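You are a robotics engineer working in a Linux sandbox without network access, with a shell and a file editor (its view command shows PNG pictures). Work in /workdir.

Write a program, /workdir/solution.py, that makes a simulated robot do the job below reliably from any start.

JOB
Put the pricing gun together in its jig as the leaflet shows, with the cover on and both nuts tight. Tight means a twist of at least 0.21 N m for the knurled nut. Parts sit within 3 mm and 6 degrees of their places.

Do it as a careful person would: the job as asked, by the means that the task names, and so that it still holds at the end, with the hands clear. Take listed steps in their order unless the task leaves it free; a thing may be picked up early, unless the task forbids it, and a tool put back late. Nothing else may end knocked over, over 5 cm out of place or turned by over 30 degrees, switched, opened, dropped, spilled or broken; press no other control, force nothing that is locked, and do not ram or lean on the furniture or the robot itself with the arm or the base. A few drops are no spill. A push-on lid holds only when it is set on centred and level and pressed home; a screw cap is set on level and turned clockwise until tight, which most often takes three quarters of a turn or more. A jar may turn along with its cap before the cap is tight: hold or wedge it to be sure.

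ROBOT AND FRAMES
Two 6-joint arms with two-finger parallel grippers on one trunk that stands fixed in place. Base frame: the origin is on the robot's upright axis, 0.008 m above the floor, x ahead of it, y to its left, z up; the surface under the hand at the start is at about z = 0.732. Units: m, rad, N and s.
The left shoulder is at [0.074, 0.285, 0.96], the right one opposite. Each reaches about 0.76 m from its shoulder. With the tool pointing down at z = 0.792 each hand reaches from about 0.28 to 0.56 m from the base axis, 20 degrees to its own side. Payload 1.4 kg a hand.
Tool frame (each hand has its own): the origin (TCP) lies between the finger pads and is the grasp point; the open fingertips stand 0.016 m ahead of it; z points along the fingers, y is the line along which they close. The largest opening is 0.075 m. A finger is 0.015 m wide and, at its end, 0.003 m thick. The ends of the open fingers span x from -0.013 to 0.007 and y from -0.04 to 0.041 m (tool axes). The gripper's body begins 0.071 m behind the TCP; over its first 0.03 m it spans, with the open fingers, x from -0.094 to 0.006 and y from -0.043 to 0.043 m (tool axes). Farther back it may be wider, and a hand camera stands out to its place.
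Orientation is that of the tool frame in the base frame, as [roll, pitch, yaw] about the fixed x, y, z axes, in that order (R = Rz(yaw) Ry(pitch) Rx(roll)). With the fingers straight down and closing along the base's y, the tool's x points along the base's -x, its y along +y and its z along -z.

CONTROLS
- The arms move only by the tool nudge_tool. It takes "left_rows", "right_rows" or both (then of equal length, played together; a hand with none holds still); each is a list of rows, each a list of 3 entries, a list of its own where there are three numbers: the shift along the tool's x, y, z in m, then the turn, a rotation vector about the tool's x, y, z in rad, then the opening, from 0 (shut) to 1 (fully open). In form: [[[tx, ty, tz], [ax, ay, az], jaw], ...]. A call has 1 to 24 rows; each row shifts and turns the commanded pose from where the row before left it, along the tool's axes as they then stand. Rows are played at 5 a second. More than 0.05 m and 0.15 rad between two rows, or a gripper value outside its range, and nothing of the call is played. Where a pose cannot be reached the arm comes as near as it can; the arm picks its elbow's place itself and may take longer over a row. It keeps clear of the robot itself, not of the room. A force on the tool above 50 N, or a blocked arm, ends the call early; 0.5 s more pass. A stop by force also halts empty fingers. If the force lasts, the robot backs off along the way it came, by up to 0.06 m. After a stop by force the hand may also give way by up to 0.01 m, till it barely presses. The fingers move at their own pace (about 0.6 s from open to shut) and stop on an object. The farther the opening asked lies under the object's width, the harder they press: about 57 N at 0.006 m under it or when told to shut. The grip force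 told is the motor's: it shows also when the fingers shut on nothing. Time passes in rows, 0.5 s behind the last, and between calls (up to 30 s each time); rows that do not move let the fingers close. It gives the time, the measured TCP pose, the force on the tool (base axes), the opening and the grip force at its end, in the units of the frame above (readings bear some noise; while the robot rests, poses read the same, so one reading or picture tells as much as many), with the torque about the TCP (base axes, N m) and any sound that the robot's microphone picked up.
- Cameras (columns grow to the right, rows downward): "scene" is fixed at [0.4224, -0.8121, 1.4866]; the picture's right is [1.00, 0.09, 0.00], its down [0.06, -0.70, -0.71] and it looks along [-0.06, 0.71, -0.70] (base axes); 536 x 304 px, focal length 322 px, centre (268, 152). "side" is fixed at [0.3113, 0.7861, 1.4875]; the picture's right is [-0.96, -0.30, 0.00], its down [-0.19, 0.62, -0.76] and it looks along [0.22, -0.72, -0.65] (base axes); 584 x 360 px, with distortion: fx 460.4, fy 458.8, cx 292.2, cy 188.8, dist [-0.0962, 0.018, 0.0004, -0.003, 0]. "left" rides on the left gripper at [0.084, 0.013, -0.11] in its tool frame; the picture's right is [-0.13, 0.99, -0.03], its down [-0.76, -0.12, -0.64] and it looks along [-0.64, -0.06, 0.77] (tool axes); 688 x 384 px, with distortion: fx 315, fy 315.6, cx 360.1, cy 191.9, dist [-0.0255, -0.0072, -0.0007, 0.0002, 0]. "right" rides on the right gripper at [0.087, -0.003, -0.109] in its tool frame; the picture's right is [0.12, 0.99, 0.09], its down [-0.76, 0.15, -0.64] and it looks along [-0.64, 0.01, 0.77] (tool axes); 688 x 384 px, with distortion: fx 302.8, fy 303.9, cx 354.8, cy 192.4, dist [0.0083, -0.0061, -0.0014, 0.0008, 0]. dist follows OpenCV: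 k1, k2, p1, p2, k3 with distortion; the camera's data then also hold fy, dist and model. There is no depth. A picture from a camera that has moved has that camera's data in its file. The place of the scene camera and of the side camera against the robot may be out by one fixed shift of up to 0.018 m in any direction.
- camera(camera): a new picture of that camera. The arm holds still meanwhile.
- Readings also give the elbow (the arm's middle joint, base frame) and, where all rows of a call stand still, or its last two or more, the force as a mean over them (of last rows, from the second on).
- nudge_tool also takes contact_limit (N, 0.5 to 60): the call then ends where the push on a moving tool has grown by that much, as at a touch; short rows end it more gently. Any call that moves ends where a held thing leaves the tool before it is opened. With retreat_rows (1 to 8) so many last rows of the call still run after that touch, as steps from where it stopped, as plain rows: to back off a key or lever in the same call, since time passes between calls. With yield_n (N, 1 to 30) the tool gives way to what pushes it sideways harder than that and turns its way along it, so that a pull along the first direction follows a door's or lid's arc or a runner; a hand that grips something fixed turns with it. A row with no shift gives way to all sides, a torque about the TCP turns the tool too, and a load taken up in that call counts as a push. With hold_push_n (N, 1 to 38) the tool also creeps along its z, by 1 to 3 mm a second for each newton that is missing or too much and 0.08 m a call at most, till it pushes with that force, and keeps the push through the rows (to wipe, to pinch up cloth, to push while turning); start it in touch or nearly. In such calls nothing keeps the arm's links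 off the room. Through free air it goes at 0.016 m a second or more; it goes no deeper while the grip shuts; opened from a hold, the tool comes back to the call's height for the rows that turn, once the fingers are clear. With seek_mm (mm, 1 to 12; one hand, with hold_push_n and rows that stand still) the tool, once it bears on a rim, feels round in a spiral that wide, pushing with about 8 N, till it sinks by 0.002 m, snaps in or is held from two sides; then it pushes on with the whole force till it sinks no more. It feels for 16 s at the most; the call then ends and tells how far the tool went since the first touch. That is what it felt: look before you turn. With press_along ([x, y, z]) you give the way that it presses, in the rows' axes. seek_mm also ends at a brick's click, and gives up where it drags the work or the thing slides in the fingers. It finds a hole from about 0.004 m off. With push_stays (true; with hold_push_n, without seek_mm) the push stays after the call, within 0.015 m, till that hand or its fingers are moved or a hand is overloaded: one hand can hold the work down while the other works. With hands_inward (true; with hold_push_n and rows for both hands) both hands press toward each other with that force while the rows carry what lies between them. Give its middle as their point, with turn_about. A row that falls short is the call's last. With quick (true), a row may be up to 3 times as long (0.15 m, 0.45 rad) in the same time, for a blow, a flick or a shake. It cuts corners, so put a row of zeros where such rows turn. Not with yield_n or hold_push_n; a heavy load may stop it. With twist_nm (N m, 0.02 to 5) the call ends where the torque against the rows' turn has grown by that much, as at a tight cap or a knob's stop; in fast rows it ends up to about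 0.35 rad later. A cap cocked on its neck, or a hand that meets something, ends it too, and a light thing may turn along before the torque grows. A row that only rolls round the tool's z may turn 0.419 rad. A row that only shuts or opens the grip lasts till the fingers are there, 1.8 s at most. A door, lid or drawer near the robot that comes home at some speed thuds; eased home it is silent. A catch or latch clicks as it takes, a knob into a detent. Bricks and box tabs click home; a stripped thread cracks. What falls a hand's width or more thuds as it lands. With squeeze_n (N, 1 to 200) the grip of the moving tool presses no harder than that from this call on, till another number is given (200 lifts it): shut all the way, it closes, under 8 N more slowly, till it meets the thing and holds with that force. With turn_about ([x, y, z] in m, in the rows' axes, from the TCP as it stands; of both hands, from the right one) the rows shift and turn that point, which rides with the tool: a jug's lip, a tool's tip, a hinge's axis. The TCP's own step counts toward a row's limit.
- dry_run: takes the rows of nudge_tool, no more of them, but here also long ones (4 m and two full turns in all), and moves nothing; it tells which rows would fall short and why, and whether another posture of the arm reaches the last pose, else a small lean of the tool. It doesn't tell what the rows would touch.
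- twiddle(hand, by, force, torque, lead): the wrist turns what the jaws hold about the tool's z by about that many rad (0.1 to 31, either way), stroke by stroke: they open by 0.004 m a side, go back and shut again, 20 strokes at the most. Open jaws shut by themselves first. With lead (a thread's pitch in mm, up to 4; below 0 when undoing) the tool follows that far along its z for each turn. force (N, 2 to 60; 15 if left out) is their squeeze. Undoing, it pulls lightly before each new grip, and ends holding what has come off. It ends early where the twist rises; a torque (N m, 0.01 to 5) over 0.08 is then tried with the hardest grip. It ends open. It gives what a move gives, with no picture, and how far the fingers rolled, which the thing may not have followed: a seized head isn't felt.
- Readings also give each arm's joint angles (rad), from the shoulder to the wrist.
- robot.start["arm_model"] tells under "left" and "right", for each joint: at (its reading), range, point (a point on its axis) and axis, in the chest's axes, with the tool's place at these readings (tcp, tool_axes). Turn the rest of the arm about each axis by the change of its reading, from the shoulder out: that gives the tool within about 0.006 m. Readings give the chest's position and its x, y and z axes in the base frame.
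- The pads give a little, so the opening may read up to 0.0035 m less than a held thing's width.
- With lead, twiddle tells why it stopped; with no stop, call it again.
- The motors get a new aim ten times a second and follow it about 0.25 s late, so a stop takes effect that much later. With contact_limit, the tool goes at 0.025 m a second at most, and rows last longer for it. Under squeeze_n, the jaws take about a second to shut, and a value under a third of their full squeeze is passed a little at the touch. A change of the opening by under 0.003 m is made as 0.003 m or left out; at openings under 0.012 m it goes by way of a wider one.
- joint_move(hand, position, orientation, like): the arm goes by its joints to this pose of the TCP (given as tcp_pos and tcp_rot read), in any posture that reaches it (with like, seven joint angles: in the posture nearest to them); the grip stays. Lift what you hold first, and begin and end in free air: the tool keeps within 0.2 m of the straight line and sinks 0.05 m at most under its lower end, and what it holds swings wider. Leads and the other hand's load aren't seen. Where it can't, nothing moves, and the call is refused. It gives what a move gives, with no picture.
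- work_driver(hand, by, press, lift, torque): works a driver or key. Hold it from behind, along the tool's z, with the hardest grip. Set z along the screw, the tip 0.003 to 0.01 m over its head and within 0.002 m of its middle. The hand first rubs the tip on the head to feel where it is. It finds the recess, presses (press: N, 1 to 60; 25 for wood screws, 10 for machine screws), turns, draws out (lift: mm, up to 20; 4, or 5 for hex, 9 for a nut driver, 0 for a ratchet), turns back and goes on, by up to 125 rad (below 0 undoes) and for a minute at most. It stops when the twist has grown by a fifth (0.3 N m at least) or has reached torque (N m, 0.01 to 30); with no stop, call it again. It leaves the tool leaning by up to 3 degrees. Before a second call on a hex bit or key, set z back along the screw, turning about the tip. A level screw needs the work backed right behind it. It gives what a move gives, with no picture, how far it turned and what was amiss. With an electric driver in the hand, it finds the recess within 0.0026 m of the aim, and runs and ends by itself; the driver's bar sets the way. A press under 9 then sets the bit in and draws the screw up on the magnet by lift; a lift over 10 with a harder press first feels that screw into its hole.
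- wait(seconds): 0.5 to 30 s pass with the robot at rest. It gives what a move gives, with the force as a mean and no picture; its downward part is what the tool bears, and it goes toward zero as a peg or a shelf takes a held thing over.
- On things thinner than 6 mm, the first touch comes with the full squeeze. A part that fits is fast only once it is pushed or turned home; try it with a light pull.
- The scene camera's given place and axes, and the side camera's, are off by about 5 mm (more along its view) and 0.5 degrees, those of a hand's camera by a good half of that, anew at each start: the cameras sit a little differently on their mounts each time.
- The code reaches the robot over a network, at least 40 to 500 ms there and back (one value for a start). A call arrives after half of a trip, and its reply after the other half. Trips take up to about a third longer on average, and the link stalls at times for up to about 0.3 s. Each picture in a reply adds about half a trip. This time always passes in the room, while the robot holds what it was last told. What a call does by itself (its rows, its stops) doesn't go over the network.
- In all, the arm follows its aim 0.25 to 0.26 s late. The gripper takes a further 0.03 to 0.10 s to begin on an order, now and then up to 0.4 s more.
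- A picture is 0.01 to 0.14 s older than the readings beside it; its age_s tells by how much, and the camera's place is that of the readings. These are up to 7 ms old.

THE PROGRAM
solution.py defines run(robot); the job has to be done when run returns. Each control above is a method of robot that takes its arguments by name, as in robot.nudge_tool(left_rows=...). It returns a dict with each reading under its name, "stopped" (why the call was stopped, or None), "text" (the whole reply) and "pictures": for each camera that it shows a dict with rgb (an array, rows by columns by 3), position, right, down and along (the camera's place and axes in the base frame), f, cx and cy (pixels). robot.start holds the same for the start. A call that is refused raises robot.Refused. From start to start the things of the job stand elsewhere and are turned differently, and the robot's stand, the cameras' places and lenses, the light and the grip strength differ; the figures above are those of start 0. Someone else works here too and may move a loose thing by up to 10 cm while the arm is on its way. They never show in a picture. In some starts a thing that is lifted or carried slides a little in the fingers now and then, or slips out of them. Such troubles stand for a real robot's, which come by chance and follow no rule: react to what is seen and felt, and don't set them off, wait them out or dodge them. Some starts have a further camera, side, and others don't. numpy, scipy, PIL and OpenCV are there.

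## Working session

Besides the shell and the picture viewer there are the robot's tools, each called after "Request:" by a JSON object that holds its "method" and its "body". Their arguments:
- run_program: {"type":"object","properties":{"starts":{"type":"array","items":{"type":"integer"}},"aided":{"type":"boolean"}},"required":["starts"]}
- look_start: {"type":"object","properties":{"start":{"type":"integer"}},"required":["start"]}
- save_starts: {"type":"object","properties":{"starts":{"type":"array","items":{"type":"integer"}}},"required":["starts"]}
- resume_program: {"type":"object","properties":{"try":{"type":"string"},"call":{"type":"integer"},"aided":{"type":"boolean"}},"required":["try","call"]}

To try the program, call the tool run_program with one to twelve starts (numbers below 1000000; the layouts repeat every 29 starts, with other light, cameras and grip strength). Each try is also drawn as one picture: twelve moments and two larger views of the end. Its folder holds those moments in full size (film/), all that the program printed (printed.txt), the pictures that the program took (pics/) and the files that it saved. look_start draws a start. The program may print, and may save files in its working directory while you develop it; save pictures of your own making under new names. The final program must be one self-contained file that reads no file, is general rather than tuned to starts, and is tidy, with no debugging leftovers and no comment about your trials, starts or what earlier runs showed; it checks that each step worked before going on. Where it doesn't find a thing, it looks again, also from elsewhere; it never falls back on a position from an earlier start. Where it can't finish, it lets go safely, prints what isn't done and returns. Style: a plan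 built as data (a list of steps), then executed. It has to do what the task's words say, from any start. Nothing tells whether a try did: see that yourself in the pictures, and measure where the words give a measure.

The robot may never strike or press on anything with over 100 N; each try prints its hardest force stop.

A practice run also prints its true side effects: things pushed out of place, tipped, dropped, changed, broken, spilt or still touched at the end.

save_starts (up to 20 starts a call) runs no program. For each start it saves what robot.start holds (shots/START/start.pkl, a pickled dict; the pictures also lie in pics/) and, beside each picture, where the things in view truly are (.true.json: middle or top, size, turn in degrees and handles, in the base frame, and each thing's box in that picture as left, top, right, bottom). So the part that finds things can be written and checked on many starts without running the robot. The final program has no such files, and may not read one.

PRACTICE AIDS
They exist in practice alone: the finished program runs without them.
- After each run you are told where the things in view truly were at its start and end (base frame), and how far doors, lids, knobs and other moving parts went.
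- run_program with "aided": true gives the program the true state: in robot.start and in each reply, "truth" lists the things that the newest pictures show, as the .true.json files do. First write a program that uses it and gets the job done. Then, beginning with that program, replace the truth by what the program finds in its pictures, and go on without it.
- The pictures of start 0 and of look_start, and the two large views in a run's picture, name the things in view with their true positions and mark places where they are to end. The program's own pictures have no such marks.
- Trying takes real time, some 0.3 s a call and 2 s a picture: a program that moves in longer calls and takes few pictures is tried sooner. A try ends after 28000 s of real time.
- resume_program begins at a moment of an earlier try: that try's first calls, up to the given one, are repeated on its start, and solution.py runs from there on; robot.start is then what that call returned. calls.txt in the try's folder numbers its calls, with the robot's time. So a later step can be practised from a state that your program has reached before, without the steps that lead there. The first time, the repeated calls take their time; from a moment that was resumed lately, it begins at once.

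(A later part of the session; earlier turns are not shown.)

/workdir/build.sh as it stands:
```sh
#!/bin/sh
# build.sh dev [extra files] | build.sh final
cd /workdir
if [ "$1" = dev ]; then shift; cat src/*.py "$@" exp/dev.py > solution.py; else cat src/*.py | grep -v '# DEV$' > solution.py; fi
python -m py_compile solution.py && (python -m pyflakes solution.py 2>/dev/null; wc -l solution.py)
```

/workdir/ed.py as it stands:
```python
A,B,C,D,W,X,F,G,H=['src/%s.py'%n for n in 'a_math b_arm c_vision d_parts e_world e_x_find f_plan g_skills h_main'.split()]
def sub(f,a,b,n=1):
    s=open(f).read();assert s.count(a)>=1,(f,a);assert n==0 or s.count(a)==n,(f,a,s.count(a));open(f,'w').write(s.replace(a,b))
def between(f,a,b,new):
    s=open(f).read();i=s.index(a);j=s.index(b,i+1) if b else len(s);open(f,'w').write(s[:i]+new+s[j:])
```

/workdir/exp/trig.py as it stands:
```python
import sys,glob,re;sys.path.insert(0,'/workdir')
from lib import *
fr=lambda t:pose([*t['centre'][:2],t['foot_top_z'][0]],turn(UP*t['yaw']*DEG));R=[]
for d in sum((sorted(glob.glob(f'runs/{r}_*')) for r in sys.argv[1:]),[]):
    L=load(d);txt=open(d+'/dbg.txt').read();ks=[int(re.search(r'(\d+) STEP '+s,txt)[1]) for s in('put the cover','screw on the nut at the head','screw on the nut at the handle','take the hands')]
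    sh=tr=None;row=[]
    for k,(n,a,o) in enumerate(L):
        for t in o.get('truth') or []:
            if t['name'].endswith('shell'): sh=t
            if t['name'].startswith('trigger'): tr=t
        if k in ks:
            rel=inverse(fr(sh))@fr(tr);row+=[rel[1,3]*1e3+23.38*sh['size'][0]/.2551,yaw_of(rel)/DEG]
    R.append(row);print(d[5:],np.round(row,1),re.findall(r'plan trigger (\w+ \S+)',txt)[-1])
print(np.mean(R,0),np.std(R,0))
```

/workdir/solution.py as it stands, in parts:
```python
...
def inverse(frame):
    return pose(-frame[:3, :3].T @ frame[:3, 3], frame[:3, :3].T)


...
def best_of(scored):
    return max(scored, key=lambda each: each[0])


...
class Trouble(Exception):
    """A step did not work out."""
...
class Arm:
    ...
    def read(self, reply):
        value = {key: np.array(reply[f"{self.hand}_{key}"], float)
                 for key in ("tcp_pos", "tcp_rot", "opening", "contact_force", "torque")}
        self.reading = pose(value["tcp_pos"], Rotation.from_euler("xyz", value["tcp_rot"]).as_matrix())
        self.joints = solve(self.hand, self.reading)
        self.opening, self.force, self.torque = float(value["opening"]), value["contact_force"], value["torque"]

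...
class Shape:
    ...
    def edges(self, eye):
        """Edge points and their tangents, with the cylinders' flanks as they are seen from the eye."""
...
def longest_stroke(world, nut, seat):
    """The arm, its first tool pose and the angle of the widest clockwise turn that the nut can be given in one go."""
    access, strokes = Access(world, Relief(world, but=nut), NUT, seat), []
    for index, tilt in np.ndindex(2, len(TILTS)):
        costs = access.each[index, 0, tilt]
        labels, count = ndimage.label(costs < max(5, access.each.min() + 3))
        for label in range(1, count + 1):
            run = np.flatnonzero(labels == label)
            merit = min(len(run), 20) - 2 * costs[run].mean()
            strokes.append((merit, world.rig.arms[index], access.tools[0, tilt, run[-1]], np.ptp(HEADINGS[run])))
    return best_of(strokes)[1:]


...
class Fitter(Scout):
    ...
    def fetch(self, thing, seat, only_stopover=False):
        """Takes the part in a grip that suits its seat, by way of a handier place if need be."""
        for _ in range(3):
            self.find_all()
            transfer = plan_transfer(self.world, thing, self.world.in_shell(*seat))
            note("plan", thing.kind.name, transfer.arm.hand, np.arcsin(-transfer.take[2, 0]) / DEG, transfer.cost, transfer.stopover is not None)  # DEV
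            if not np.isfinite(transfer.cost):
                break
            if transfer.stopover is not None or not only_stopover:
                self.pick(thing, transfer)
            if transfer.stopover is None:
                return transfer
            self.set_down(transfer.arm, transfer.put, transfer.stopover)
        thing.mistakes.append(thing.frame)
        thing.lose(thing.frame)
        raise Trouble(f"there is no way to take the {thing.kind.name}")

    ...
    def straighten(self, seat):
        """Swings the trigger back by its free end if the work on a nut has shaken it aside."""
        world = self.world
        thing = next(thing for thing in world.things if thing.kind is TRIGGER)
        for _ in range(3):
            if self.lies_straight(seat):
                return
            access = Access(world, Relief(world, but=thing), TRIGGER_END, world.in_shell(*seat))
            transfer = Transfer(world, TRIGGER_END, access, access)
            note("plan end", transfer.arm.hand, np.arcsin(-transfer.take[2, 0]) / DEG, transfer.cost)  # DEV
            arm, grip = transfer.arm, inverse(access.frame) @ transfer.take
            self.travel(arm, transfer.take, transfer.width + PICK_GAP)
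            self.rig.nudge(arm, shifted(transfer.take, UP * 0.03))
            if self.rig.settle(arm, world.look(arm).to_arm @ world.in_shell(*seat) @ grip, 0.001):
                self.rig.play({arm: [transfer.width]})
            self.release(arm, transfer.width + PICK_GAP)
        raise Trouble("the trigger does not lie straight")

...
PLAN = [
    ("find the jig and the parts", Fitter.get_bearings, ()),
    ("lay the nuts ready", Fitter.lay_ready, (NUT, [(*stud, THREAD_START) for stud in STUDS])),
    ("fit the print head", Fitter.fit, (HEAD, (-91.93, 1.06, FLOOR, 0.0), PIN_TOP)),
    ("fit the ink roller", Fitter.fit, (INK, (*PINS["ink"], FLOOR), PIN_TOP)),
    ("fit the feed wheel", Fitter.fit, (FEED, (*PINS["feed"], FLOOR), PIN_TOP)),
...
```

Request:
{"method": "run_program", "body": {"starts": [1033,1042,1041,1044,1045,1046,1047,1048,1049,1050], "aided": true}}

```text
start 1033: the program ran to its end; ended at 625 s after 322 calls; force stops 0; side effects: none; picture: runs/028_start1033/film.png
truly, at the start (base frame, m): price label roll middle [0.553, -0.393, 0.754], turned -2.0 degrees; guide roller middle [0.644, -0.234, 0.754], turned -52.0 degrees; feed wheel middle [0.418, -0.385, 0.754], turned -107.0 degrees; ink roller middle [0.405, -0.124, 0.762], turned -80.0 degrees; print head middle [0.555, 0.243, 0.762], turned 97.0 degrees; trigger lever middle [0.503, 0.198, 0.762], turned 85.0 degrees; pricing gun cover middle [0.389, 0.088, 0.761], turned -104.0 degrees; knurled nut middle [0.404, -0.324, 0.759], turned -116.0 degrees; knurled nut middle [0.487, -0.433, 0.75], turned -154.0 degrees; pen pot middle [0.459, -0.578, 0.793], turned -107.0 degrees
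truly, at the end (base frame, m): price label roll middle [0.557, -0.021, 0.766], turned 33.0 degrees; guide roller middle [0.562, 0.025, 0.766], turned -37.0 degrees; feed wheel middle [0.493, 0.031, 0.766], turned -80.0 degrees; ink roller middle [0.494, 0.07, 0.766], turned -53.0 degrees; print head middle [0.533, 0.052, 0.766], turned -95.0 degrees; trigger lever middle [0.496, -0.062, 0.766], turned -97.0 degrees; pricing gun cover middle [0.523, -0.036, 0.772], turned -96.0 degrees; knurled nut middle [0.53, 0.016, 0.787], turned 7.0 degrees; knurled nut middle [0.538, -0.13, 0.787], turned -27.0 degrees; pen pot middle [0.459, -0.578, 0.793], turned -107.0 degrees; pricing gun parts board middle [0.463, -0.028, 0.752], turned -95.0 degrees
find the jig and the parts
lay the nuts ready
fit the print head
fit the ink roller
fit the feed wheel
fit the label roll
fit the guide roller
fit the trigger
put the cover on
screw on the nut at the head
check the trigger
screw on the nut at the handle
check the trigger again
take the hands clear
The pricing gun is together, with both nuts tight.

start 1042: the program ran to its end; ended at 591 s after 398 calls; force stops 0; side effects: none; picture: runs/028_start1042/film.png
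truly, at the start (base frame, m): price label roll middle [0.327, -0.305, 0.752], turned 154.0 degrees; guide roller middle [0.314, -0.033, 0.761], turned 172.0 degrees; feed wheel middle [0.368, -0.07, 0.761], turned 96.0 degrees; ink roller middle [0.582, -0.127, 0.752], turned -58.0 degrees; print head middle [0.6, 0.27, 0.757], turned 134.0 degrees; trigger lever middle [0.429, 0.296, 0.761], turned -46.0 degrees; pricing gun cover middle [0.332, 0.19, 0.759], turned -104.0 degrees; knurled nut middle [0.456, -0.154, 0.757], turned -56.0 degrees; knurled nut middle [0.389, -0.268, 0.757], turned -117.0 degrees; pricing gun parts board middle [0.412, 0.054, 0.75], turned -94.0 degrees; pricing gun shell middle [0.471, 0.049, 0.769], turned -94.0 degrees
truly, at the end (base frame, m): price label roll middle [0.505, 0.064, 0.764], turned -133.0 degrees; guide roller middle [0.509, 0.111, 0.764], turned -162.0 degrees; feed wheel middle [0.44, 0.115, 0.764], turned 141.0 degrees; ink roller middle [0.44, 0.155, 0.764], turned -39.0 degrees; print head middle [0.48, 0.138, 0.764], turned -96.0 degrees; trigger lever middle [0.446, 0.021, 0.764], turned -94.0 degrees; pricing gun cover middle [0.471, 0.049, 0.77], turned -95.0 degrees; knurled nut middle [0.478, 0.101, 0.786], turned -47.0 degrees; knurled nut middle [0.488, -0.046, 0.786], turned -138.0 degrees; pen pot middle [0.544, 0.504, 0.791], turned 176.0 degrees; pricing gun parts board middle [0.411, 0.055, 0.75], turned -94.0 degrees; pricing gun shell middle [0.471, 0.049, 0.769], turned -95.0 degrees
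find the jig and the parts
lay the nuts ready
fit the print head
fit the ink roller
fit the feed wheel
fit the label roll
fit the guide roller
fit the trigger
  the trigger lies otherwise than it seemed
put the cover on
  the cover slipped out of the fingers
screw on the nut at the head
check the trigger
screw on the nut at the handle
check the trigger again
take the hands clear
The pricing gun is together, with both nuts tight.

start 1041: the program ran to its end; ended at 717 s after 516 calls; force stops 0; side effects: none; picture: runs/028_start1041/film.png
truly, at the start (base frame, m): price label roll middle [0.468, -0.306, 0.748], turned 103.0 degrees; guide roller middle [0.459, -0.124, 0.756], turned 161.0 degrees; feed wheel middle [0.622, -0.206, 0.754], turned 161.0 degrees; ink roller middle [0.502, -0.191, 0.756], turned -104.0 degrees; print head middle [0.555, 0.362, 0.756], turned 139.0 degrees; trigger lever middle [0.552, 0.262, 0.756], turned -59.0 degrees; pricing gun cover middle [0.359, 0.165, 0.755], turned -110.0 degrees; knurled nut middle [0.499, -0.158, 0.753], turned -116.0 degrees; knurled nut middle [0.587, -0.125, 0.753], turned 44.0 degrees; pricing gun parts board middle [0.464, 0.079, 0.746], turned -91.0 degrees; pricing gun shell middle [0.525, 0.076, 0.765], turned -91.0 degrees
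truly, at the end (base frame, m): price label roll middle [0.561, 0.093, 0.76], turned 172.0 degrees; guide roller middle [0.562, 0.142, 0.76], turned -177.0 degrees; feed wheel middle [0.491, 0.141, 0.76], turned -130.0 degrees; ink roller middle [0.489, 0.182, 0.76], turned -80.0 degrees; print head middle [0.531, 0.167, 0.76], turned -91.0 degrees; trigger lever middle [0.503, 0.046, 0.76], turned -91.0 degrees; pricing gun cover middle [0.526, 0.075, 0.766], turned -91.0 degrees; knurled nut middle [0.549, -0.02, 0.782], turned 59.0 degrees; knurled nut middle [0.531, 0.129, 0.782], turned -122.0 degrees; pricing gun parts board middle [0.466, 0.079, 0.746], turned -91.0 degrees; pricing gun shell middle [0.526, 0.076, 0.765], turned -92.0 degrees
find the jig and the parts
lay the nuts ready
fit the print head
fit the ink roller
  the ink roller is not where it was
fit the feed wheel
fit the label roll
fit the guide roller
  the guide roller does not go on
  the guide roller lies otherwise than it seemed
fit the trigger
put the cover on
screw on the nut at the head
check the trigger
screw on the nut at the handle
check the trigger again
take the hands clear
The pricing gun is together, with both nuts tight.

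start 1044: the program ran to its end; ended at 613 s after 345 calls; force stops 0; side effects: none; picture: runs/028_start1044/film.png
truly, at the start (base frame, m): price label roll middle [0.363, -0.187, 0.751], turned -55.0 degrees; guide roller middle [0.34, -0.393, 0.751], turned 67.0 degrees; feed wheel middle [0.381, -0.32, 0.751], turned -53.0 degrees; ink roller middle [0.553, -0.267, 0.751], turned -139.0 degrees; print head middle [0.6, 0.05, 0.748], turned 65.0 degrees; trigger lever middle [0.454, 0.132, 0.751], turned 66.0 degrees; pricing gun cover middle [0.287, 0.044, 0.75], turned -103.0 degrees; knurled nut middle [0.427, -0.279, 0.747], turned 95.0 degrees; knurled nut middle [0.571, -0.447, 0.739], turned 139.0 degrees; pricing gun parts board middle [0.422, -0.079, 0.741], turned -92.0 degrees; pricing gun shell middle [0.483, -0.083, 0.76], turned -92.0 degrees; yellow t-shirt middle [0.72, -0.433, 0.769], its own corners (two of the hem, then the upper outer ends) [[0.636, -0.42, 0.734], [0.728, -0.406, 0.734], [0.732, -0.535, 0.733], [0.665, -0.357, 0.733]], the middle of its top edge [0.805, -0.506, 0.739], 17% lying open; pen pot middle [0.752, -0.237, 0.781], turned -53.0 degrees
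truly, at the end (base frame, m): price label roll middle [0.517, -0.066, 0.755], turned -80.0 degrees; guide roller middle [0.521, -0.017, 0.755], turned 160.0 degrees; feed wheel middle [0.449, -0.015, 0.755], turned 13.0 degrees; print head middle [0.489, 0.01, 0.755], turned -93.0 degrees; trigger lever middle [0.458, -0.112, 0.755], turned -93.0 degrees; pricing gun cover middle [0.483, -0.081, 0.761], turned -94.0 degrees; knurled nut middle [0.504, -0.18, 0.777], turned -155.0 degrees; knurled nut middle [0.489, -0.029, 0.777], turned -18.0 degrees; pricing gun parts board middle [0.421, -0.078, 0.741], turned -92.0 degrees; pricing gun shell middle [0.483, -0.082, 0.76], turned -93.0 degrees
find the jig and the parts
lay the nuts ready
fit the print head
fit the ink roller
fit the feed wheel
fit the label roll
fit the guide roller
fit the trigger
put the cover on
screw on the nut at the head
check the trigger
screw on the nut at the handle
check the trigger again
take the hands clear
The pricing gun is together, with both nuts tight.

start 1045: the program ran to its end; ended at 480 s after 289 calls; force stops 0; side effects: none; picture: runs/028_start1045/film.png
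truly, at the start (base frame, m): price label roll middle [0.459, -0.247, 0.761], turned -12.0 degrees; guide roller middle [0.45, -0.145, 0.761], turned -17.0 degrees; feed wheel middle [0.306, -0.24, 0.761], turned 8.0 degrees; ink roller middle [0.498, -0.317, 0.761], turned -20.0 degrees; print head middle [0.557, 0.242, 0.761], turned 150.0 degrees; trigger lever middle [0.469, 0.289, 0.761], turned 44.0 degrees; pricing gun cover middle [0.325, 0.164, 0.76], turned 67.0 degrees; knurled nut middle [0.377, -0.194, 0.757], turned 78.0 degrees; knurled nut middle [0.384, -0.333, 0.749], turned 145.0 degrees; pricing gun parts board middle [0.387, 0.023, 0.75], turned -95.0 degrees; pricing gun shell middle [0.449, 0.016, 0.77], turned -95.0 degrees
truly, at the end (base frame, m): price label roll middle [0.483, 0.032, 0.765], turned 20.0 degrees; guide roller middle [0.489, 0.08, 0.765], turned 6.0 degrees; print head middle [0.458, 0.109, 0.765], turned -97.0 degrees; trigger lever middle [0.421, -0.012, 0.765], turned -96.0 degrees; pricing gun cover middle [0.447, 0.017, 0.771], turned -96.0 degrees; knurled nut middle [0.464, -0.083, 0.787], turned -1.0 degrees; knurled nut middle [0.456, 0.07, 0.787], turned 7.0 degrees; pen pot middle [0.471, 0.507, 0.791], turned -57.0 degrees; pricing gun parts board middle [0.386, 0.024, 0.75], turned -96.0 degrees; pricing gun shell middle [0.448, 0.017, 0.77], turned -96.0 degrees; yellow t-shirt middle [0.666, -0.347, 0.779], its own corners (two of the hem, then the upper outer ends) [[0.583, -0.329, 0.743], [0.676, -0.32, 0.743], [0.673, -0.449, 0.743], [0.615, -0.267, 0.743]], the middle of its top edge [0.747, -0.424, 0.749], 17% lying open
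find the jig and the parts
lay the nuts ready
fit the print head
fit the ink roller
fit the feed wheel
fit the label roll
fit the guide roller
fit the trigger
put the cover on
screw on the nut at the head
check the trigger
screw on the nut at the handle
check the trigger again
take the hands clear
The pricing gun is together, with both nuts tight.

start 1046: the program ran to its end; ended at 625 s after 419 calls; force stops 0; side effects: none; picture: runs/028_start1046/film.png
truly, at the start (base frame, m): price label roll middle [0.542, -0.17, 0.752], turned -172.0 degrees; guide roller middle [0.683, -0.111, 0.743], turned 166.0 degrees; feed wheel middle [0.402, -0.123, 0.752], turned 19.0 degrees; ink roller middle [0.377, -0.01, 0.752], turned 96.0 degrees; print head middle [0.496, 0.427, 0.752], turned -69.0 degrees; trigger lever middle [0.533, 0.335, 0.752], turned -174.0 degrees; pricing gun cover middle [0.378, 0.267, 0.75], turned 72.0 degrees; knurled nut middle [0.461, -0.253, 0.74], turned 53.0 degrees; knurled nut middle [0.687, 0.029, 0.74], turned 75.0 degrees; pricing gun parts board middle [0.468, 0.124, 0.741], turned -83.0 degrees; pricing gun shell middle [0.527, 0.13, 0.76], turned -83.0 degrees; pen pot middle [0.606, -0.344, 0.782], turned -94.0 degrees
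truly, at the end (base frame, m): price label roll middle [0.558, 0.152, 0.755], turned -95.0 degrees; feed wheel middle [0.484, 0.189, 0.755], turned 86.0 degrees; print head middle [0.519, 0.219, 0.755], turned -84.0 degrees; trigger lever middle [0.51, 0.098, 0.755], turned -83.0 degrees; pricing gun cover middle [0.527, 0.13, 0.761], turned -84.0 degrees; knurled nut middle [0.525, 0.182, 0.777], turned -100.0 degrees; knurled nut middle [0.563, 0.04, 0.777], turned 171.0 degrees; spray bottle middle [0.312, 0.647, 0.868], turned -48.0 degrees; pricing gun parts board middle [0.468, 0.124, 0.741], turned -83.0 degrees; pricing gun shell middle [0.528, 0.13, 0.76], turned -84.0 degrees; pen pot middle [0.606, -0.344, 0.782], turned -94.0 degrees
find the jig and the parts
lay the nuts ready
fit the print head
fit the ink roller
fit the feed wheel
fit the label roll
fit the guide roller
fit the trigger
put the cover on
screw on the nut at the head
check the trigger
screw on the nut at the handle
check the trigger again
take the hands clear
The pricing gun is together, with both nuts tight.

start 1047: the program ran to its end; ended at 558 s after 319 calls; force stops 0; side effects: none; picture: runs/028_start1047/film.png
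truly, at the start (base frame, m): price label roll middle [0.514, -0.22, 0.751], turned 119.0 degrees; guide roller middle [0.314, -0.392, 0.742], turned 133.0 degrees; feed wheel middle [0.456, -0.259, 0.751], turned 163.0 degrees; ink roller middle [0.451, -0.325, 0.751], turned -54.0 degrees; print head middle [0.515, 0.139, 0.751], turned 94.0 degrees; trigger lever middle [0.461, 0.251, 0.751], turned -11.0 degrees; pricing gun cover middle [0.327, 0.108, 0.749], turned 72.0 degrees; knurled nut middle [0.477, -0.389, 0.738], turned 34.0 degrees; knurled nut middle [0.39, -0.421, 0.738], turned 150.0 degrees; pen pot middle [0.254, -0.483, 0.78], turned 67.0 degrees; pricing gun parts board middle [0.395, -0.036, 0.74], turned -89.0 degrees; pricing gun shell middle [0.457, -0.037, 0.759], turned -89.0 degrees; yellow t-shirt middle [0.711, -0.374, 0.768], its own corners (two of the hem, then the upper outer ends) [[0.627, -0.365, 0.733], [0.717, -0.347, 0.733], [0.728, -0.476, 0.732], [0.652, -0.301, 0.733]], the middle of its top edge [0.799, -0.443, 0.738], 17% lying open; spray bottle middle [0.745, -0.128, 0.866], turned 64.0 degrees
truly, at the end (base frame, m): price label roll middle [0.492, -0.018, 0.755], turned 112.0 degrees; guide roller middle [0.492, 0.031, 0.755], turned 123.0 degrees; feed wheel middle [0.42, 0.029, 0.755], turned -134.0 degrees; print head middle [0.459, 0.056, 0.755], turned -90.0 degrees; trigger lever middle [0.434, -0.068, 0.755], turned -89.0 degrees; pricing gun cover middle [0.458, -0.036, 0.761], turned -91.0 degrees; knurled nut middle [0.484, -0.135, 0.777], turned 112.0 degrees; knurled nut middle [0.46, 0.017, 0.777], turned -5.0 degrees; pen pot middle [0.254, -0.483, 0.78], turned 67.0 degrees; pricing gun parts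 board middle [0.395, -0.036, 0.74], turned -89.0 degrees; pricing gun leaflet middle [0.695, 0.303, 0.861], turned -86.0 degrees; pricing gun shell middle [0.458, -0.037, 0.759], turned -90.0 degrees
find the jig and the parts
lay the nuts ready
fit the print head
fit the ink roller
fit the feed wheel
fit the label roll
fit the guide roller
fit the trigger
put the cover on
screw on the nut at the head
check the trigger
screw on the nut at the handle
check the trigger again
take the hands clear
The pricing gun is together, with both nuts tight.

start 1048: the program ran to its end; ended at 642 s after 396 calls; force stops 0; side effects: none; picture: runs/028_start1048/film.png
truly, at the start (base frame, m): price label roll middle [0.364, -0.245, 0.756], turned -60.0 degrees; guide roller middle [0.614, -0.326, 0.748], turned 74.0 degrees; feed wheel middle [0.633, -0.134, 0.748], turned 102.0 degrees; ink roller middle [0.5, -0.337, 0.748], turned -67.0 degrees; print head middle [0.507, 0.257, 0.756], turned -79.0 degrees; trigger lever middle [0.523, 0.339, 0.756], turned 163.0 degrees; pricing gun cover middle [0.34, 0.172, 0.755], turned -97.0 degrees; knurled nut middle [0.422, -0.104, 0.752], turned 83.0 degrees; knurled nut middle [0.656, -0.068, 0.744], turned -57.0 degrees; pricing gun parts board middle [0.437, 0.058, 0.746], turned -84.0 degrees; pricing gun shell middle [0.497, 0.063, 0.765], turned -84.0 degrees; spray bottle middle [0.272, 0.58, 0.872], turned 176.0 degrees
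truly, at the end (base frame, m): price label roll middle [0.528, 0.085, 0.76], turned -96.0 degrees; feed wheel middle [0.455, 0.122, 0.76], turned 106.0 degrees; print head middle [0.489, 0.152, 0.76], turned -84.0 degrees; trigger lever middle [0.477, 0.03, 0.76], turned -85.0 degrees; pricing gun cover middle [0.498, 0.062, 0.766], turned -84.0 degrees; knurled nut middle [0.495, 0.115, 0.782], turned 129.0 degrees; knurled nut middle [0.532, -0.029, 0.782], turned -41.0 degrees; spray bottle middle [0.272, 0.58, 0.872], turned 176.0 degrees; pricing gun parts board middle [0.437, 0.058, 0.746], turned -84.0 degrees; pricing gun shell middle [0.497, 0.063, 0.765], turned -84.0 degrees
find the jig and the parts
lay the nuts ready
fit the print head
fit the ink roller
fit the feed wheel
fit the label roll
fit the guide roller
fit the trigger
put the cover on
screw on the nut at the head
check the trigger
screw on the nut at the handle
check the trigger again
take the hands clear
The pricing gun is together, with both nuts tight.

start 1049: the program ran to its end; ended at 525 s after 297 calls; force stops 0; side effects: none; picture: runs/028_start1049/film.png
truly, at the start (base frame, m): price label roll middle [0.35, -0.196, 0.756], turned 175.0 degrees; guide roller middle [0.323, -0.055, 0.756], turned -154.0 degrees; feed wheel middle [0.312, 0.0, 0.756], turned 83.0 degrees; ink roller middle [0.466, -0.142, 0.756], turned -150.0 degrees; print head middle [0.535, 0.252, 0.756], turned -48.0 degrees; trigger lever middle [0.394, 0.339, 0.756], turned 118.0 degrees; pricing gun cover middle [0.271, 0.348, 0.754], turned -89.0 degrees; knurled nut middle [0.558, -0.243, 0.743], turned -175.0 degrees; knurled nut middle [0.522, -0.05, 0.752], turned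 -61.0 degrees; pricing gun parts board middle [0.399, 0.112, 0.745], turned -84.0 degrees; pricing gun shell middle [0.461, 0.117, 0.764], turned -84.0 degrees
truly, at the end (base frame, m): price label roll middle [0.496, 0.137, 0.759], turned -128.0 degrees; guide roller middle [0.492, 0.186, 0.759], turned -119.0 degrees; feed wheel middle [0.421, 0.178, 0.759], turned 128.0 degrees; print head middle [0.457, 0.208, 0.759], turned -85.0 degrees; trigger lever middle [0.444, 0.082, 0.759], turned -85.0 degrees; pricing gun cover middle [0.465, 0.116, 0.766], turned -85.0 degrees; knurled nut middle [0.462, 0.17, 0.782], turned 46.0 degrees; knurled nut middle [0.498, 0.021, 0.782], turned 32.0 degrees; pricing gun parts board middle [0.401, 0.112, 0.745], turned -84.0 degrees; pricing gun shell middle [0.464, 0.116, 0.764], turned -85.0 degrees; pricing gun leaflet middle [0.685, 0.443, 0.861], turned -87.0 degrees
find the jig and the parts
lay the nuts ready
fit the print head
fit the ink roller
fit the feed wheel
fit the label roll
fit the guide roller
fit the trigger
put the cover on
screw on the nut at the head
check the trigger
screw on the nut at the handle
check the trigger again
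take the hands clear
The pricing gun is together, with both nuts tight.

start 1050: the program ran to its end; ended at 503 s after 332 calls; force stops 0; side effects: none; picture: runs/028_start1050/film.png
truly, at the start (base frame, m): price label roll middle [0.352, -0.342, 0.754], turned 17.0 degrees; guide roller middle [0.49, -0.279, 0.756], turned 179.0 degrees; feed wheel middle [0.531, -0.361, 0.747], turned 121.0 degrees; ink roller middle [0.349, -0.274, 0.756], turned -44.0 degrees; print head middle [0.535, 0.316, 0.756], turned 82.0 degrees; trigger lever middle [0.411, 0.246, 0.756], turned 121.0 degrees; pricing gun cover middle [0.288, 0.144, 0.755], turned -106.0 degrees; knurled nut middle [0.379, -0.177, 0.752], turned 71.0 degrees; knurled nut middle [0.456, -0.198, 0.752], turned 0.0 degrees; pricing gun parts board middle [0.42, 0.004, 0.746], turned -88.0 degrees; pricing gun shell middle [0.482, 0.005, 0.765], turned -88.0 degrees
truly, at the end (base frame, m): price label roll middle [0.515, 0.026, 0.76], turned 100.0 degrees; guide roller middle [0.513, 0.073, 0.76], turned -127.0 degrees; feed wheel middle [0.442, 0.069, 0.76], turned -155.0 degrees; print head middle [0.479, 0.097, 0.76], turned -88.0 degrees; trigger lever middle [0.46, -0.026, 0.76], turned -88.0 degrees; pricing gun cover middle [0.482, 0.006, 0.766], turned -89.0 degrees; knurled nut middle [0.511, -0.09, 0.782], turned 55.0 degrees; knurled nut middle [0.483, 0.059, 0.782], turned 13.0 degrees; spray bottle middle [0.446, 0.538, 0.872], turned -60.0 degrees; pricing gun parts board middle [0.42, 0.004, 0.746], turned -88.0 degrees; pricing gun shell middle [0.482, 0.005, 0.765], turned -88.0 degrees
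find the jig and the parts
lay the nuts ready
fit the print head
fit the ink roller
fit the feed wheel
fit the label roll
fit the guide roller
fit the trigger
put the cover on
screw on the nut at the head
check the trigger
screw on the nut at the handle
check the trigger again
take the hands clear
The pricing gun is together, with both nuts tight.
```

```bash
cd /workdir && export OMP_NUM_THREADS=1 && cp -r src src_v6 && python exp/fin.py 028; python exp/trig.py 028; for d in runs/028_*; do echo "== $d"; grep -E "offset|plan end|SLID|CAUGHT|MISS|!!" $d/dbg.txt | cut -c1-120; done
```

```text
028_start1033 9 worst nut 1.7 yaw 1 tilt 0 | trigger [-0.2 -0.6  0.7] -1 | shell 0.0 -1 | board 0.0 0
028_start1041 9 worst trigger 1.4 yaw 1 tilt 0 | trigger [0.  1.2 0.6] 1 | shell 1.0 -1 | board 2.0 0
028_start1042 9 worst cover 1.6 yaw 1 tilt 0 | trigger [0.  0.2 0.7] 1 | shell 1.4 -1 | board 1.4 0
028_start1044 9 worst label roll 1.2 yaw 1 tilt 0 | trigger [ 0.2 -0.   0.6] 0 | shell 1.0 -1 | board 1.4 0
028_start1045 9 worst nut 2.1 yaw 1 tilt 0 | trigger [ 0.3 -0.2  0.6] 0 | shell 1.1 0 | board 1.4 -1
028_start1046 9 worst cover 1.9 yaw 1 tilt 0 | trigger [-0.1  1.4  0.7] 1 | shell 1.0 -1 | board 0.0 0
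028_start1047 9 worst cover 1.5 yaw 1 tilt 0 | trigger [-0.4 -0.4  0.6] 1 | shell 1.0 -1 | board 0.0 0
028_start1048 9 worst cover 1.5 yaw 1 tilt 0 | trigger [ 0.3 -0.4 -0.3] -1 | shell 0.0 0 | board 0.0 0
028_start1049 9 worst nut 1.3 yaw 0 tilt 0 | trigger [0.9 0.7 0.6] 0 | shell 1.4 -1 | board 2.0 0
028_start1050 9 worst label roll 1.3 yaw 1 tilt 0 | trigger [-0.7  0.2 -0.4] 0 | shell 0.0 0 | board 0.0 0
028_start1033 [-1.  -1.  -0.  -1.  -0.5 -1.  -0.6 -1. ] left 19.9
028_start1041 [ 0.3  1.  -0.3  0.   0.3  1.   1.2  1. ] left 14.94
028_start1042 [ 0.7 -1.  -0.3 -1.   0.3  1.   0.2  1. ] left 4.92
028_start1044 [-0.5  0.  -0.6  0.   0.   0.  -0.   0. ] left 19.92
028_start1045 [-0.7 -2.  -0.7 -2.  -0.3  0.  -0.2  0. ] left 5.0
028_start1046 [-0.2 -1.  -0.2 -1.   0.3  0.   1.4  1. ] left -0.0
028_start1047 [-0.9 -1.  -0.9 -1.   0.6  0.  -0.4  1. ] left 5.11
028_start1048 [ 0.6 -1.   0.7  0.  -0.4 -1.  -0.4 -1. ] right 25.0
028_start1049 [-0.3 -1.  -0.3 -1.  -0.3 -1.   0.7  0. ] left -10.35
028_start1050 [0.1 0.  0.1 0.  0.2 0.  0.2 0. ] right 15.0
[-0.203 -0.7   -0.259 -0.7    0.021 -0.1    0.213  0.2  ] [0.578 0.781 0.428 0.64  0.359 0.7   0.651 0.748]
== runs/028_start1033
240   offset 1.0 123.0 [-0.39  1.67 -0.48  0.07 -0.01  2.57] True
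240 plan end right 10.0 0.62
248   offset 0.98 122.0 [-0.54 -0.65 -0.53  0.07  0.01 -0.36] True
321   offset 0.99 121.0 [-1.13 -1.08 -0.65  0.08 -0.01 -0.67] True
== runs/028_start1041
97   !! ['left hand out of reach, approached as far as the arm can: row 8 (row 8: joint 4 at its end (1 is at the should
423   offset 1.0 119.0 [-0.01  0.91 -0.53  0.05  0.04  1.35] True
510   !! ["right hand out of reach, approached as far as the arm can: row 1 (row 1: the arm can't take that pose from th
515   offset 1.0 120.0 [-0.1   0.38 -0.38  0.05  0.05  0.39] True
== runs/028_start1042
184   !! ['stopped in row 5 (right hand): the held thing left the tool; the commanded pose is now the measured one']
307   offset 1.0 123.0 [ 0.3   1.02 -0.27  0.08 -0.02  1.68] True
397   offset 1.0 124.0 [ 0.2   0.24 -0.47  0.08 -0.01  0.94] True
== runs/028_start1044
269   offset 0.98 121.0 [ 0.89  0.55 -0.23 -0.04  0.03  1.26] True
344   offset 0.98 124.0 [ 0.71 -0.45 -0.52 -0.02  0.03  0.57] True
== runs/028_start1045
226   offset 0.95 114.0 [-0.52  0.83 -0.34 -0.05  0.05  0.61] True
288   offset 0.93 114.0 [-0.55  0.45 -0.27 -0.05  0.04 -0.09] True
== runs/028_start1046
319   offset 1.0 124.0 [ 0.23  0.49 -0.04  0.03 -0.02  0.71] True
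418   offset 1.0 124.0 [ 0.3   0.77 -0.04  0.02 -0.03  1.14] True
== runs/028_start1047
260   offset 1.0 114.0 [ 0.64  1.17 -0.49  0.05  0.05  1.81] True
318   offset 1.0 114.0 [ 0.18  0.41 -0.74  0.07  0.05  1.41] True
== runs/028_start1048
280   offset 0.99 103.0 [-0.38  1.39 -0.73  0.1   0.06  2.07] True
280 plan end right 10.0 0.73
292   offset 1.0 106.0 [-0.61 -0.19 -0.93  0.11  0.07  0.38] True
395   offset 1.0 108.0 [-0.66 -0.63 -0.88  0.1   0.08 -0.31] True
== runs/028_start1049
237   offset 1.0 121.0 [ 0.13 -0.41 -0.32 -0.   -0.01  0.25] True
296   offset 1.0 119.0 [ 0.21 -0.1  -0.32 -0.   -0.01  0.72] True
== runs/028_start1050
274   offset 1.0 123.0 [ 0.31  0.64 -0.34  0.05  0.01  1.23] True
331   offset 0.99 123.0 [ 0.27  0.15 -0.43  0.1   0.02  0.57] True
```

```bash
cd /workdir && sed -n '/STEP fit the guide/,/STEP fit the trig/p' runs/028_start1041/dbg.txt | grep -v -E "slid|hold" | cut -c1-130 | head -64
```

```text
199 STEP fit the guide roller 268.0
199 plan guide roller left 25.04 5.94 False
201  sight guide roller 0.91 [ 0.65  1.57 -0.62 -0.07 -0.09 -0.  ] True
203  sight guide roller 0.61 [-0.81  0.24  0.61  0.1   0.05  0.  ] True
204  at grip [0.94 1.48 0.15] [-10.3  10.2   0.8]
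205  shut 12.9 14.84
208  hover [ -1.39   0.63 -27.14] [-0.03  0.72  0.01] True
210  hover [-0.04 -0.2   1.43] [ 0.01 -1.04  0.  ] True
212  TRY guide roller miss [-1.36  0.48  0.8 ] lag [ 3.25 -0.44 12.66] [-2.3  0.3  4.2]
214  PUSH guide roller miss [-2.12  0.93  1.84] lag [ 4.55 -0.58 16.16] [ 0.7 -1.4  5.3]
216  PUSH guide roller miss [-4.43  2.22  5.14] lag [ 7.92 -2.89 18.62] [ 3.4 -1.5  5.2]
218  PUSH guide roller miss [-4.98  2.4   5.29] lag [ 9.12 -5.83 30.59] [ 2.9  0.  10.8]
220  hover [-4.99  1.67  4.94] [-0.45  0.75  0.21] True
222  hover [ 2.81 -1.58  1.19] [-0.04  0.38  0.02] True
224  TRY guide roller miss [-4.44  1.9   4.98] lag [3.66 0.04 8.11] [-1.3  1.1  2.2]
226  PUSH guide roller miss [-5.38  2.53  5.38] lag [10.16 -2.38 19.94] [ 3.9 -2.   6.1]
228  hover [-6.25  2.71  0.85] [ 0.2   1.29 -0.1 ] True
230  hover [-0.55  0.57 -1.4 ] [ 0.13  0.29 -0.06] True
232  TRY guide roller miss [-0.38 -1.15 -1.6 ] lag [ 4.6  -1.04 15.19] [-1.2 -0.7  4.5]
234  PUSH guide roller miss [-5.84  2.96  5.64] lag [ 5.44 -2.45  8.26] [2.  0.2 2.9]
236  hover [-8.64  3.19  0.12] [-0.35  0.54  0.16] True
238  hover [-0.06 -0.02 -1.29] [-0.21  0.37  0.1 ] True
240  TRY guide roller miss [-2.43  0.38 -1.15] lag [ 4.34 -0.63 15.15] [ 5.1 -0.4  4.6]
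242  PUSH guide roller miss [-6.28  2.99  5.6 ] lag [ 7.87 -2.13  7.87] [ 5.1 -2.   2.6]
246  hover [-9.81  4.14 -1.  ] [ 0.46  1.73 -0.22] True
248  hover [ 1.    0.61 -0.21] [-0.13 -0.23  0.06] True
250  TRY guide roller miss [ 6.09 -3.01  8.64] lag [-0.75 -1.13  5.09] [-7.8  1.6  1.7]
252  hover [ 7.09 -4.97 -0.08] [-0.19  0.32  0.09] True
254  hover [-0.15 -3.61 -2.17] [-0.04  0.11  0.02] True
256  TRY guide roller miss [-6.4   3.06  5.75] lag [4.14 0.48 7.27] [-0.1 -0.2  1.7]
258  hover [-4.54  2.87  0.97] [-0.17  0.11  0.08] True
260  hover [-2.11  1.84 -3.32] [ 0.1  -0.05 -0.05] True
262  TRY guide roller miss [ 0.62 -1.02 -0.51] lag [ 2.89 -2.12 13.8 ] [-3.6 -0.2  3.5]
264  PUSH guide roller miss [ 0.7  -1.03 -0.14] lag [-0.72  0.52 15.85] [-0.1  0.3  4.7]
266  hover [ 1.19 -2.52  4.54] [-0.   -1.24  0.  ] True
268  hover [-3.09 -1.61 -3.66] [ 0.07  0.18 -0.03] True
270  TRY guide roller miss [ 6.33 -0.67  8.42] lag [-1.4   2.7   4.71] [-7.1  2.5  0.7]
271 TROUBLE the guide roller does not go on
273  hover [  0.26   8.23 -51.92] [ 0.16  0.31 -0.07] True
275  hover [-2.89  0.95 -0.89] [ 0.39  0.21 -0.18] True
277 plan guide roller left 15.0 2.98 False
279  sight guide roller 0.79 [-10.71  -7.28  -0.95  -0.07  -0.05  -0.  ] True
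279 TROUBLE the guide roller lies otherwise than it seemed
279 plan guide roller left 14.99 1.78 False
281  sight guide roller 0.78 [-0.26 -0.09  0.31 -0.02 -0.22 -0.  ] True
283  sight guide roller 0.5 [-0.14 -0.89  0.43  0.03  0.19  0.  ] True
284  at grip [ 0.4  -0.88  1.21] [ 5.6 -5.  -1.4]
285  shut 13.3 14.84
289  hover [ -3.79  -3.18 -31.39] [-0.03  1.69  0.01] True
291  hover [-1.9  -2.76 -1.25] [-0.13  0.62  0.03] True
293  TRY guide roller miss [-0.11 -0.2  11.1 ] lag [1.71 0.61 2.48] [-11.7   2.9   0.3]
295  PUSH guide roller miss [-0.45  0.2  17.98] lag [0.81 0.3  8.03] [ 9.4 -2.4  2.2]
295   over guide roller 0.73 24.0 [-0.08  0.06  0.16 -0.01 -0.07 -0.  ] True
297   over guide roller 0.88 80.0 [ 0.03  0.13 -0.29  0.18 -0.25  0.  ] True
297 STEP fit the trigger 364.5
```

```bash
cd /workdir && python - <<'EOF'
from ed import *
import glob
sub(F,'''    return best_of(strokes)[1:]''','''    if not strokes:
        raise Trouble("the nut is out of reach")
    return best_of(strokes)[1:]''')
sub(G,'''            arm, grip = transfer.arm, inverse(access.frame) @ transfer.take
''','''            if not np.isfinite(transfer.cost):
                break
            arm, grip = transfer.arm, inverse(access.frame) @ transfer.take
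''')
s=open(A).read()
open(A,'w').write('''"""Puts the pricing gun together in its jig.

The hand cameras find the shell and the parts by fitting their edges. The shell also serves as the landmark
on which both arms are calibrated. PLAN, at the end, lists the steps; each checks its own result and is
tried again if that is not as it should be.
"""

'''+s)
for f in sorted(glob.glob('src/*.py')):
    s=open(f).read().strip('\n')+'\n'
    open(f,'w').write(('' if f==A else '\n\n')+s)
EOF
./build.sh final; python -m pyflakes --version; python -m pycodestyle --version; awk 'length>120{print NR": "$0}' solution.py; grep -n -E "note\(|_spy|checkpoint|DEV|truth|open\(" solution.py; grep -n "#" solution.py; python - <<'EOF'
import ast,re,collections
s=open('/workdir/solution.py').read();t=ast.parse(s)
st=set();ld=collections.Counter()
for n in ast.walk(t):
    if isinstance(n,(ast.FunctionDef,ast.ClassDef)): st.add(n.name)
    if isinstance(n,ast.Name): (st.add(n.id) if isinstance(n.ctx,ast.Store) else ld.update([n.id]))
    if isinstance(n,ast.Attribute): (st.add(n.attr) if isinstance(n.ctx,ast.Store) else ld.update([n.attr]))
print('never read:',[x for x in st if not ld[x]])
for f in ast.walk(t):
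    if isinstance(f,ast.FunctionDef):
        S={n.id for n in ast.walk(f) if isinstance(n,ast.Name) and isinstance(n.ctx,ast.Store)}|{a.arg for a in f.args.args}
        L={n.id for n in ast.walk(f) if isinstance(n,ast.Name) and isinstance(n.ctx,ast.Load)}
        if S-L-{'_'}: print(f.name,S-L-{'_'})
EOF
```

```text
1953 solution.py
160:     camera, body = (tools[..., [0, 2], :] @ point - STAND_CORNER for point in ([0.088, 0, -0.11, 1], [-0.029, 0, -0.04, 1]))
184:         """Takes a fresh reading from the place of the camera, and tells if the arm has stood still since the last one."""
196:         """How far the joints stay from the ends of their ranges, the elbow from being stretched, the hand from the stand."""
931:             start = fit_silhouette(picture, self.landmark, guess, 4 * doubt, self.size, likeness(picture, "blue"), others)
1037:     """For each cell of a level grid: if it shows, how much it looks like the colour and like red, and how light it is."""
1098:         yield agreed[row, column], [(pose([*grid[peak][:2], ground], turn(UP * yaw[index % len(yaw)][peak])), pictures[index])
1105:     """The move in the table's plane that brings the board from where the picture shows its edges to where it is known."""
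1131:     """The pose, and those that are easily taken for it: the print head turned about its dot, the trigger moved lengthwise."""
1136:         return [stepped(frame, [x * size, 0, 0, 0, 0, yaw]) for x in (0, -14, 14, -28, 28, -42, 42) for yaw in (0, np.pi)]
1181:             frame = pose(picture.on_level(picture.pixels(apply(rough, self.top)), height)[0] - self.top, turn(UP * yaw_of(rough)))
1241:     candidates = islice((spot for spot in spots(pictures, kind, world.shell[2, 3], world.size) if free(spot[1][0][0], 0.72)), 12)
1269:     fit = locate(picture, thing.kind.shape, inverse(picture.frame) @ frame, doubt, world.size, world.blockers(picture, thing))
1462:                 if strain(arm, tool, tool[2, 3]) < 5 and clutter.ravel()[cells_of(apply(tool, points), clutter)].max() < 0.015:
1500:             self.rig.play({arm: [NEARLY_SHUT] + arm.sweep(arm.aim, overview(arm, x, y, heading + sway, tilt)) for arm in arms})
1554:         looks = (picture for place, asides in places for picture in self.close_looks(np.r_[place, world.shell[2, 3]], asides))
1670:         things = [thing for thing in self.world.things if thing.kind is kind and (not thing.seat or thing.seat[:2] == seat[:2])]
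1687:         self.travel(arm, self.viewpoint(arm, apply(transfer.take, PAD), transfer.take[:3, :3]), transfer.width + PICK_GAP)
1781:         self.rig.play({arm: arm.line(arm.aim, centre, 0.005) + [arm.joints_for(shifted(centre, [x, y, 0])) for x, y in circle]})
1793:                 if min(height_over(world, picture, thing, seat), height + MM) < (0.0015 if thing.kind is NUT else SEATED):
21:# ---------------------------------------------------------------- poses
97:# ---------------------------------------------------------------- arms
342:# ---------------------------------------------------------------- pictures
439:# ---------------------------------------------------------------- shapes
549:# ---------------------------------------------------------------- fitting shapes to pictures
695:# ---------------------------------------------------------------- the gun's parts, in mm in the shell's frame
783:# ---------------------------------------------------------------- what is known about the work
1031:# ---------------------------------------------------------------- finding parts
1302:# ---------------------------------------------------------------- choosing grasps
1430:# ---------------------------------------------------------------- getting about and looking
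1569:# ---------------------------------------------------------------- turning a nut
1659:# ---------------------------------------------------------------- fitting parts
1907:# ---------------------------------------------------------------- the job
1909:# The trigger has play on its pins and creeps one way while a nut is turned, so it is first set a little the other way.
never read: ['__init__', '_', 'under']
land {'picture'}
python3.13: No module named pyflakes
python3.13: No module named pycodestyle
```

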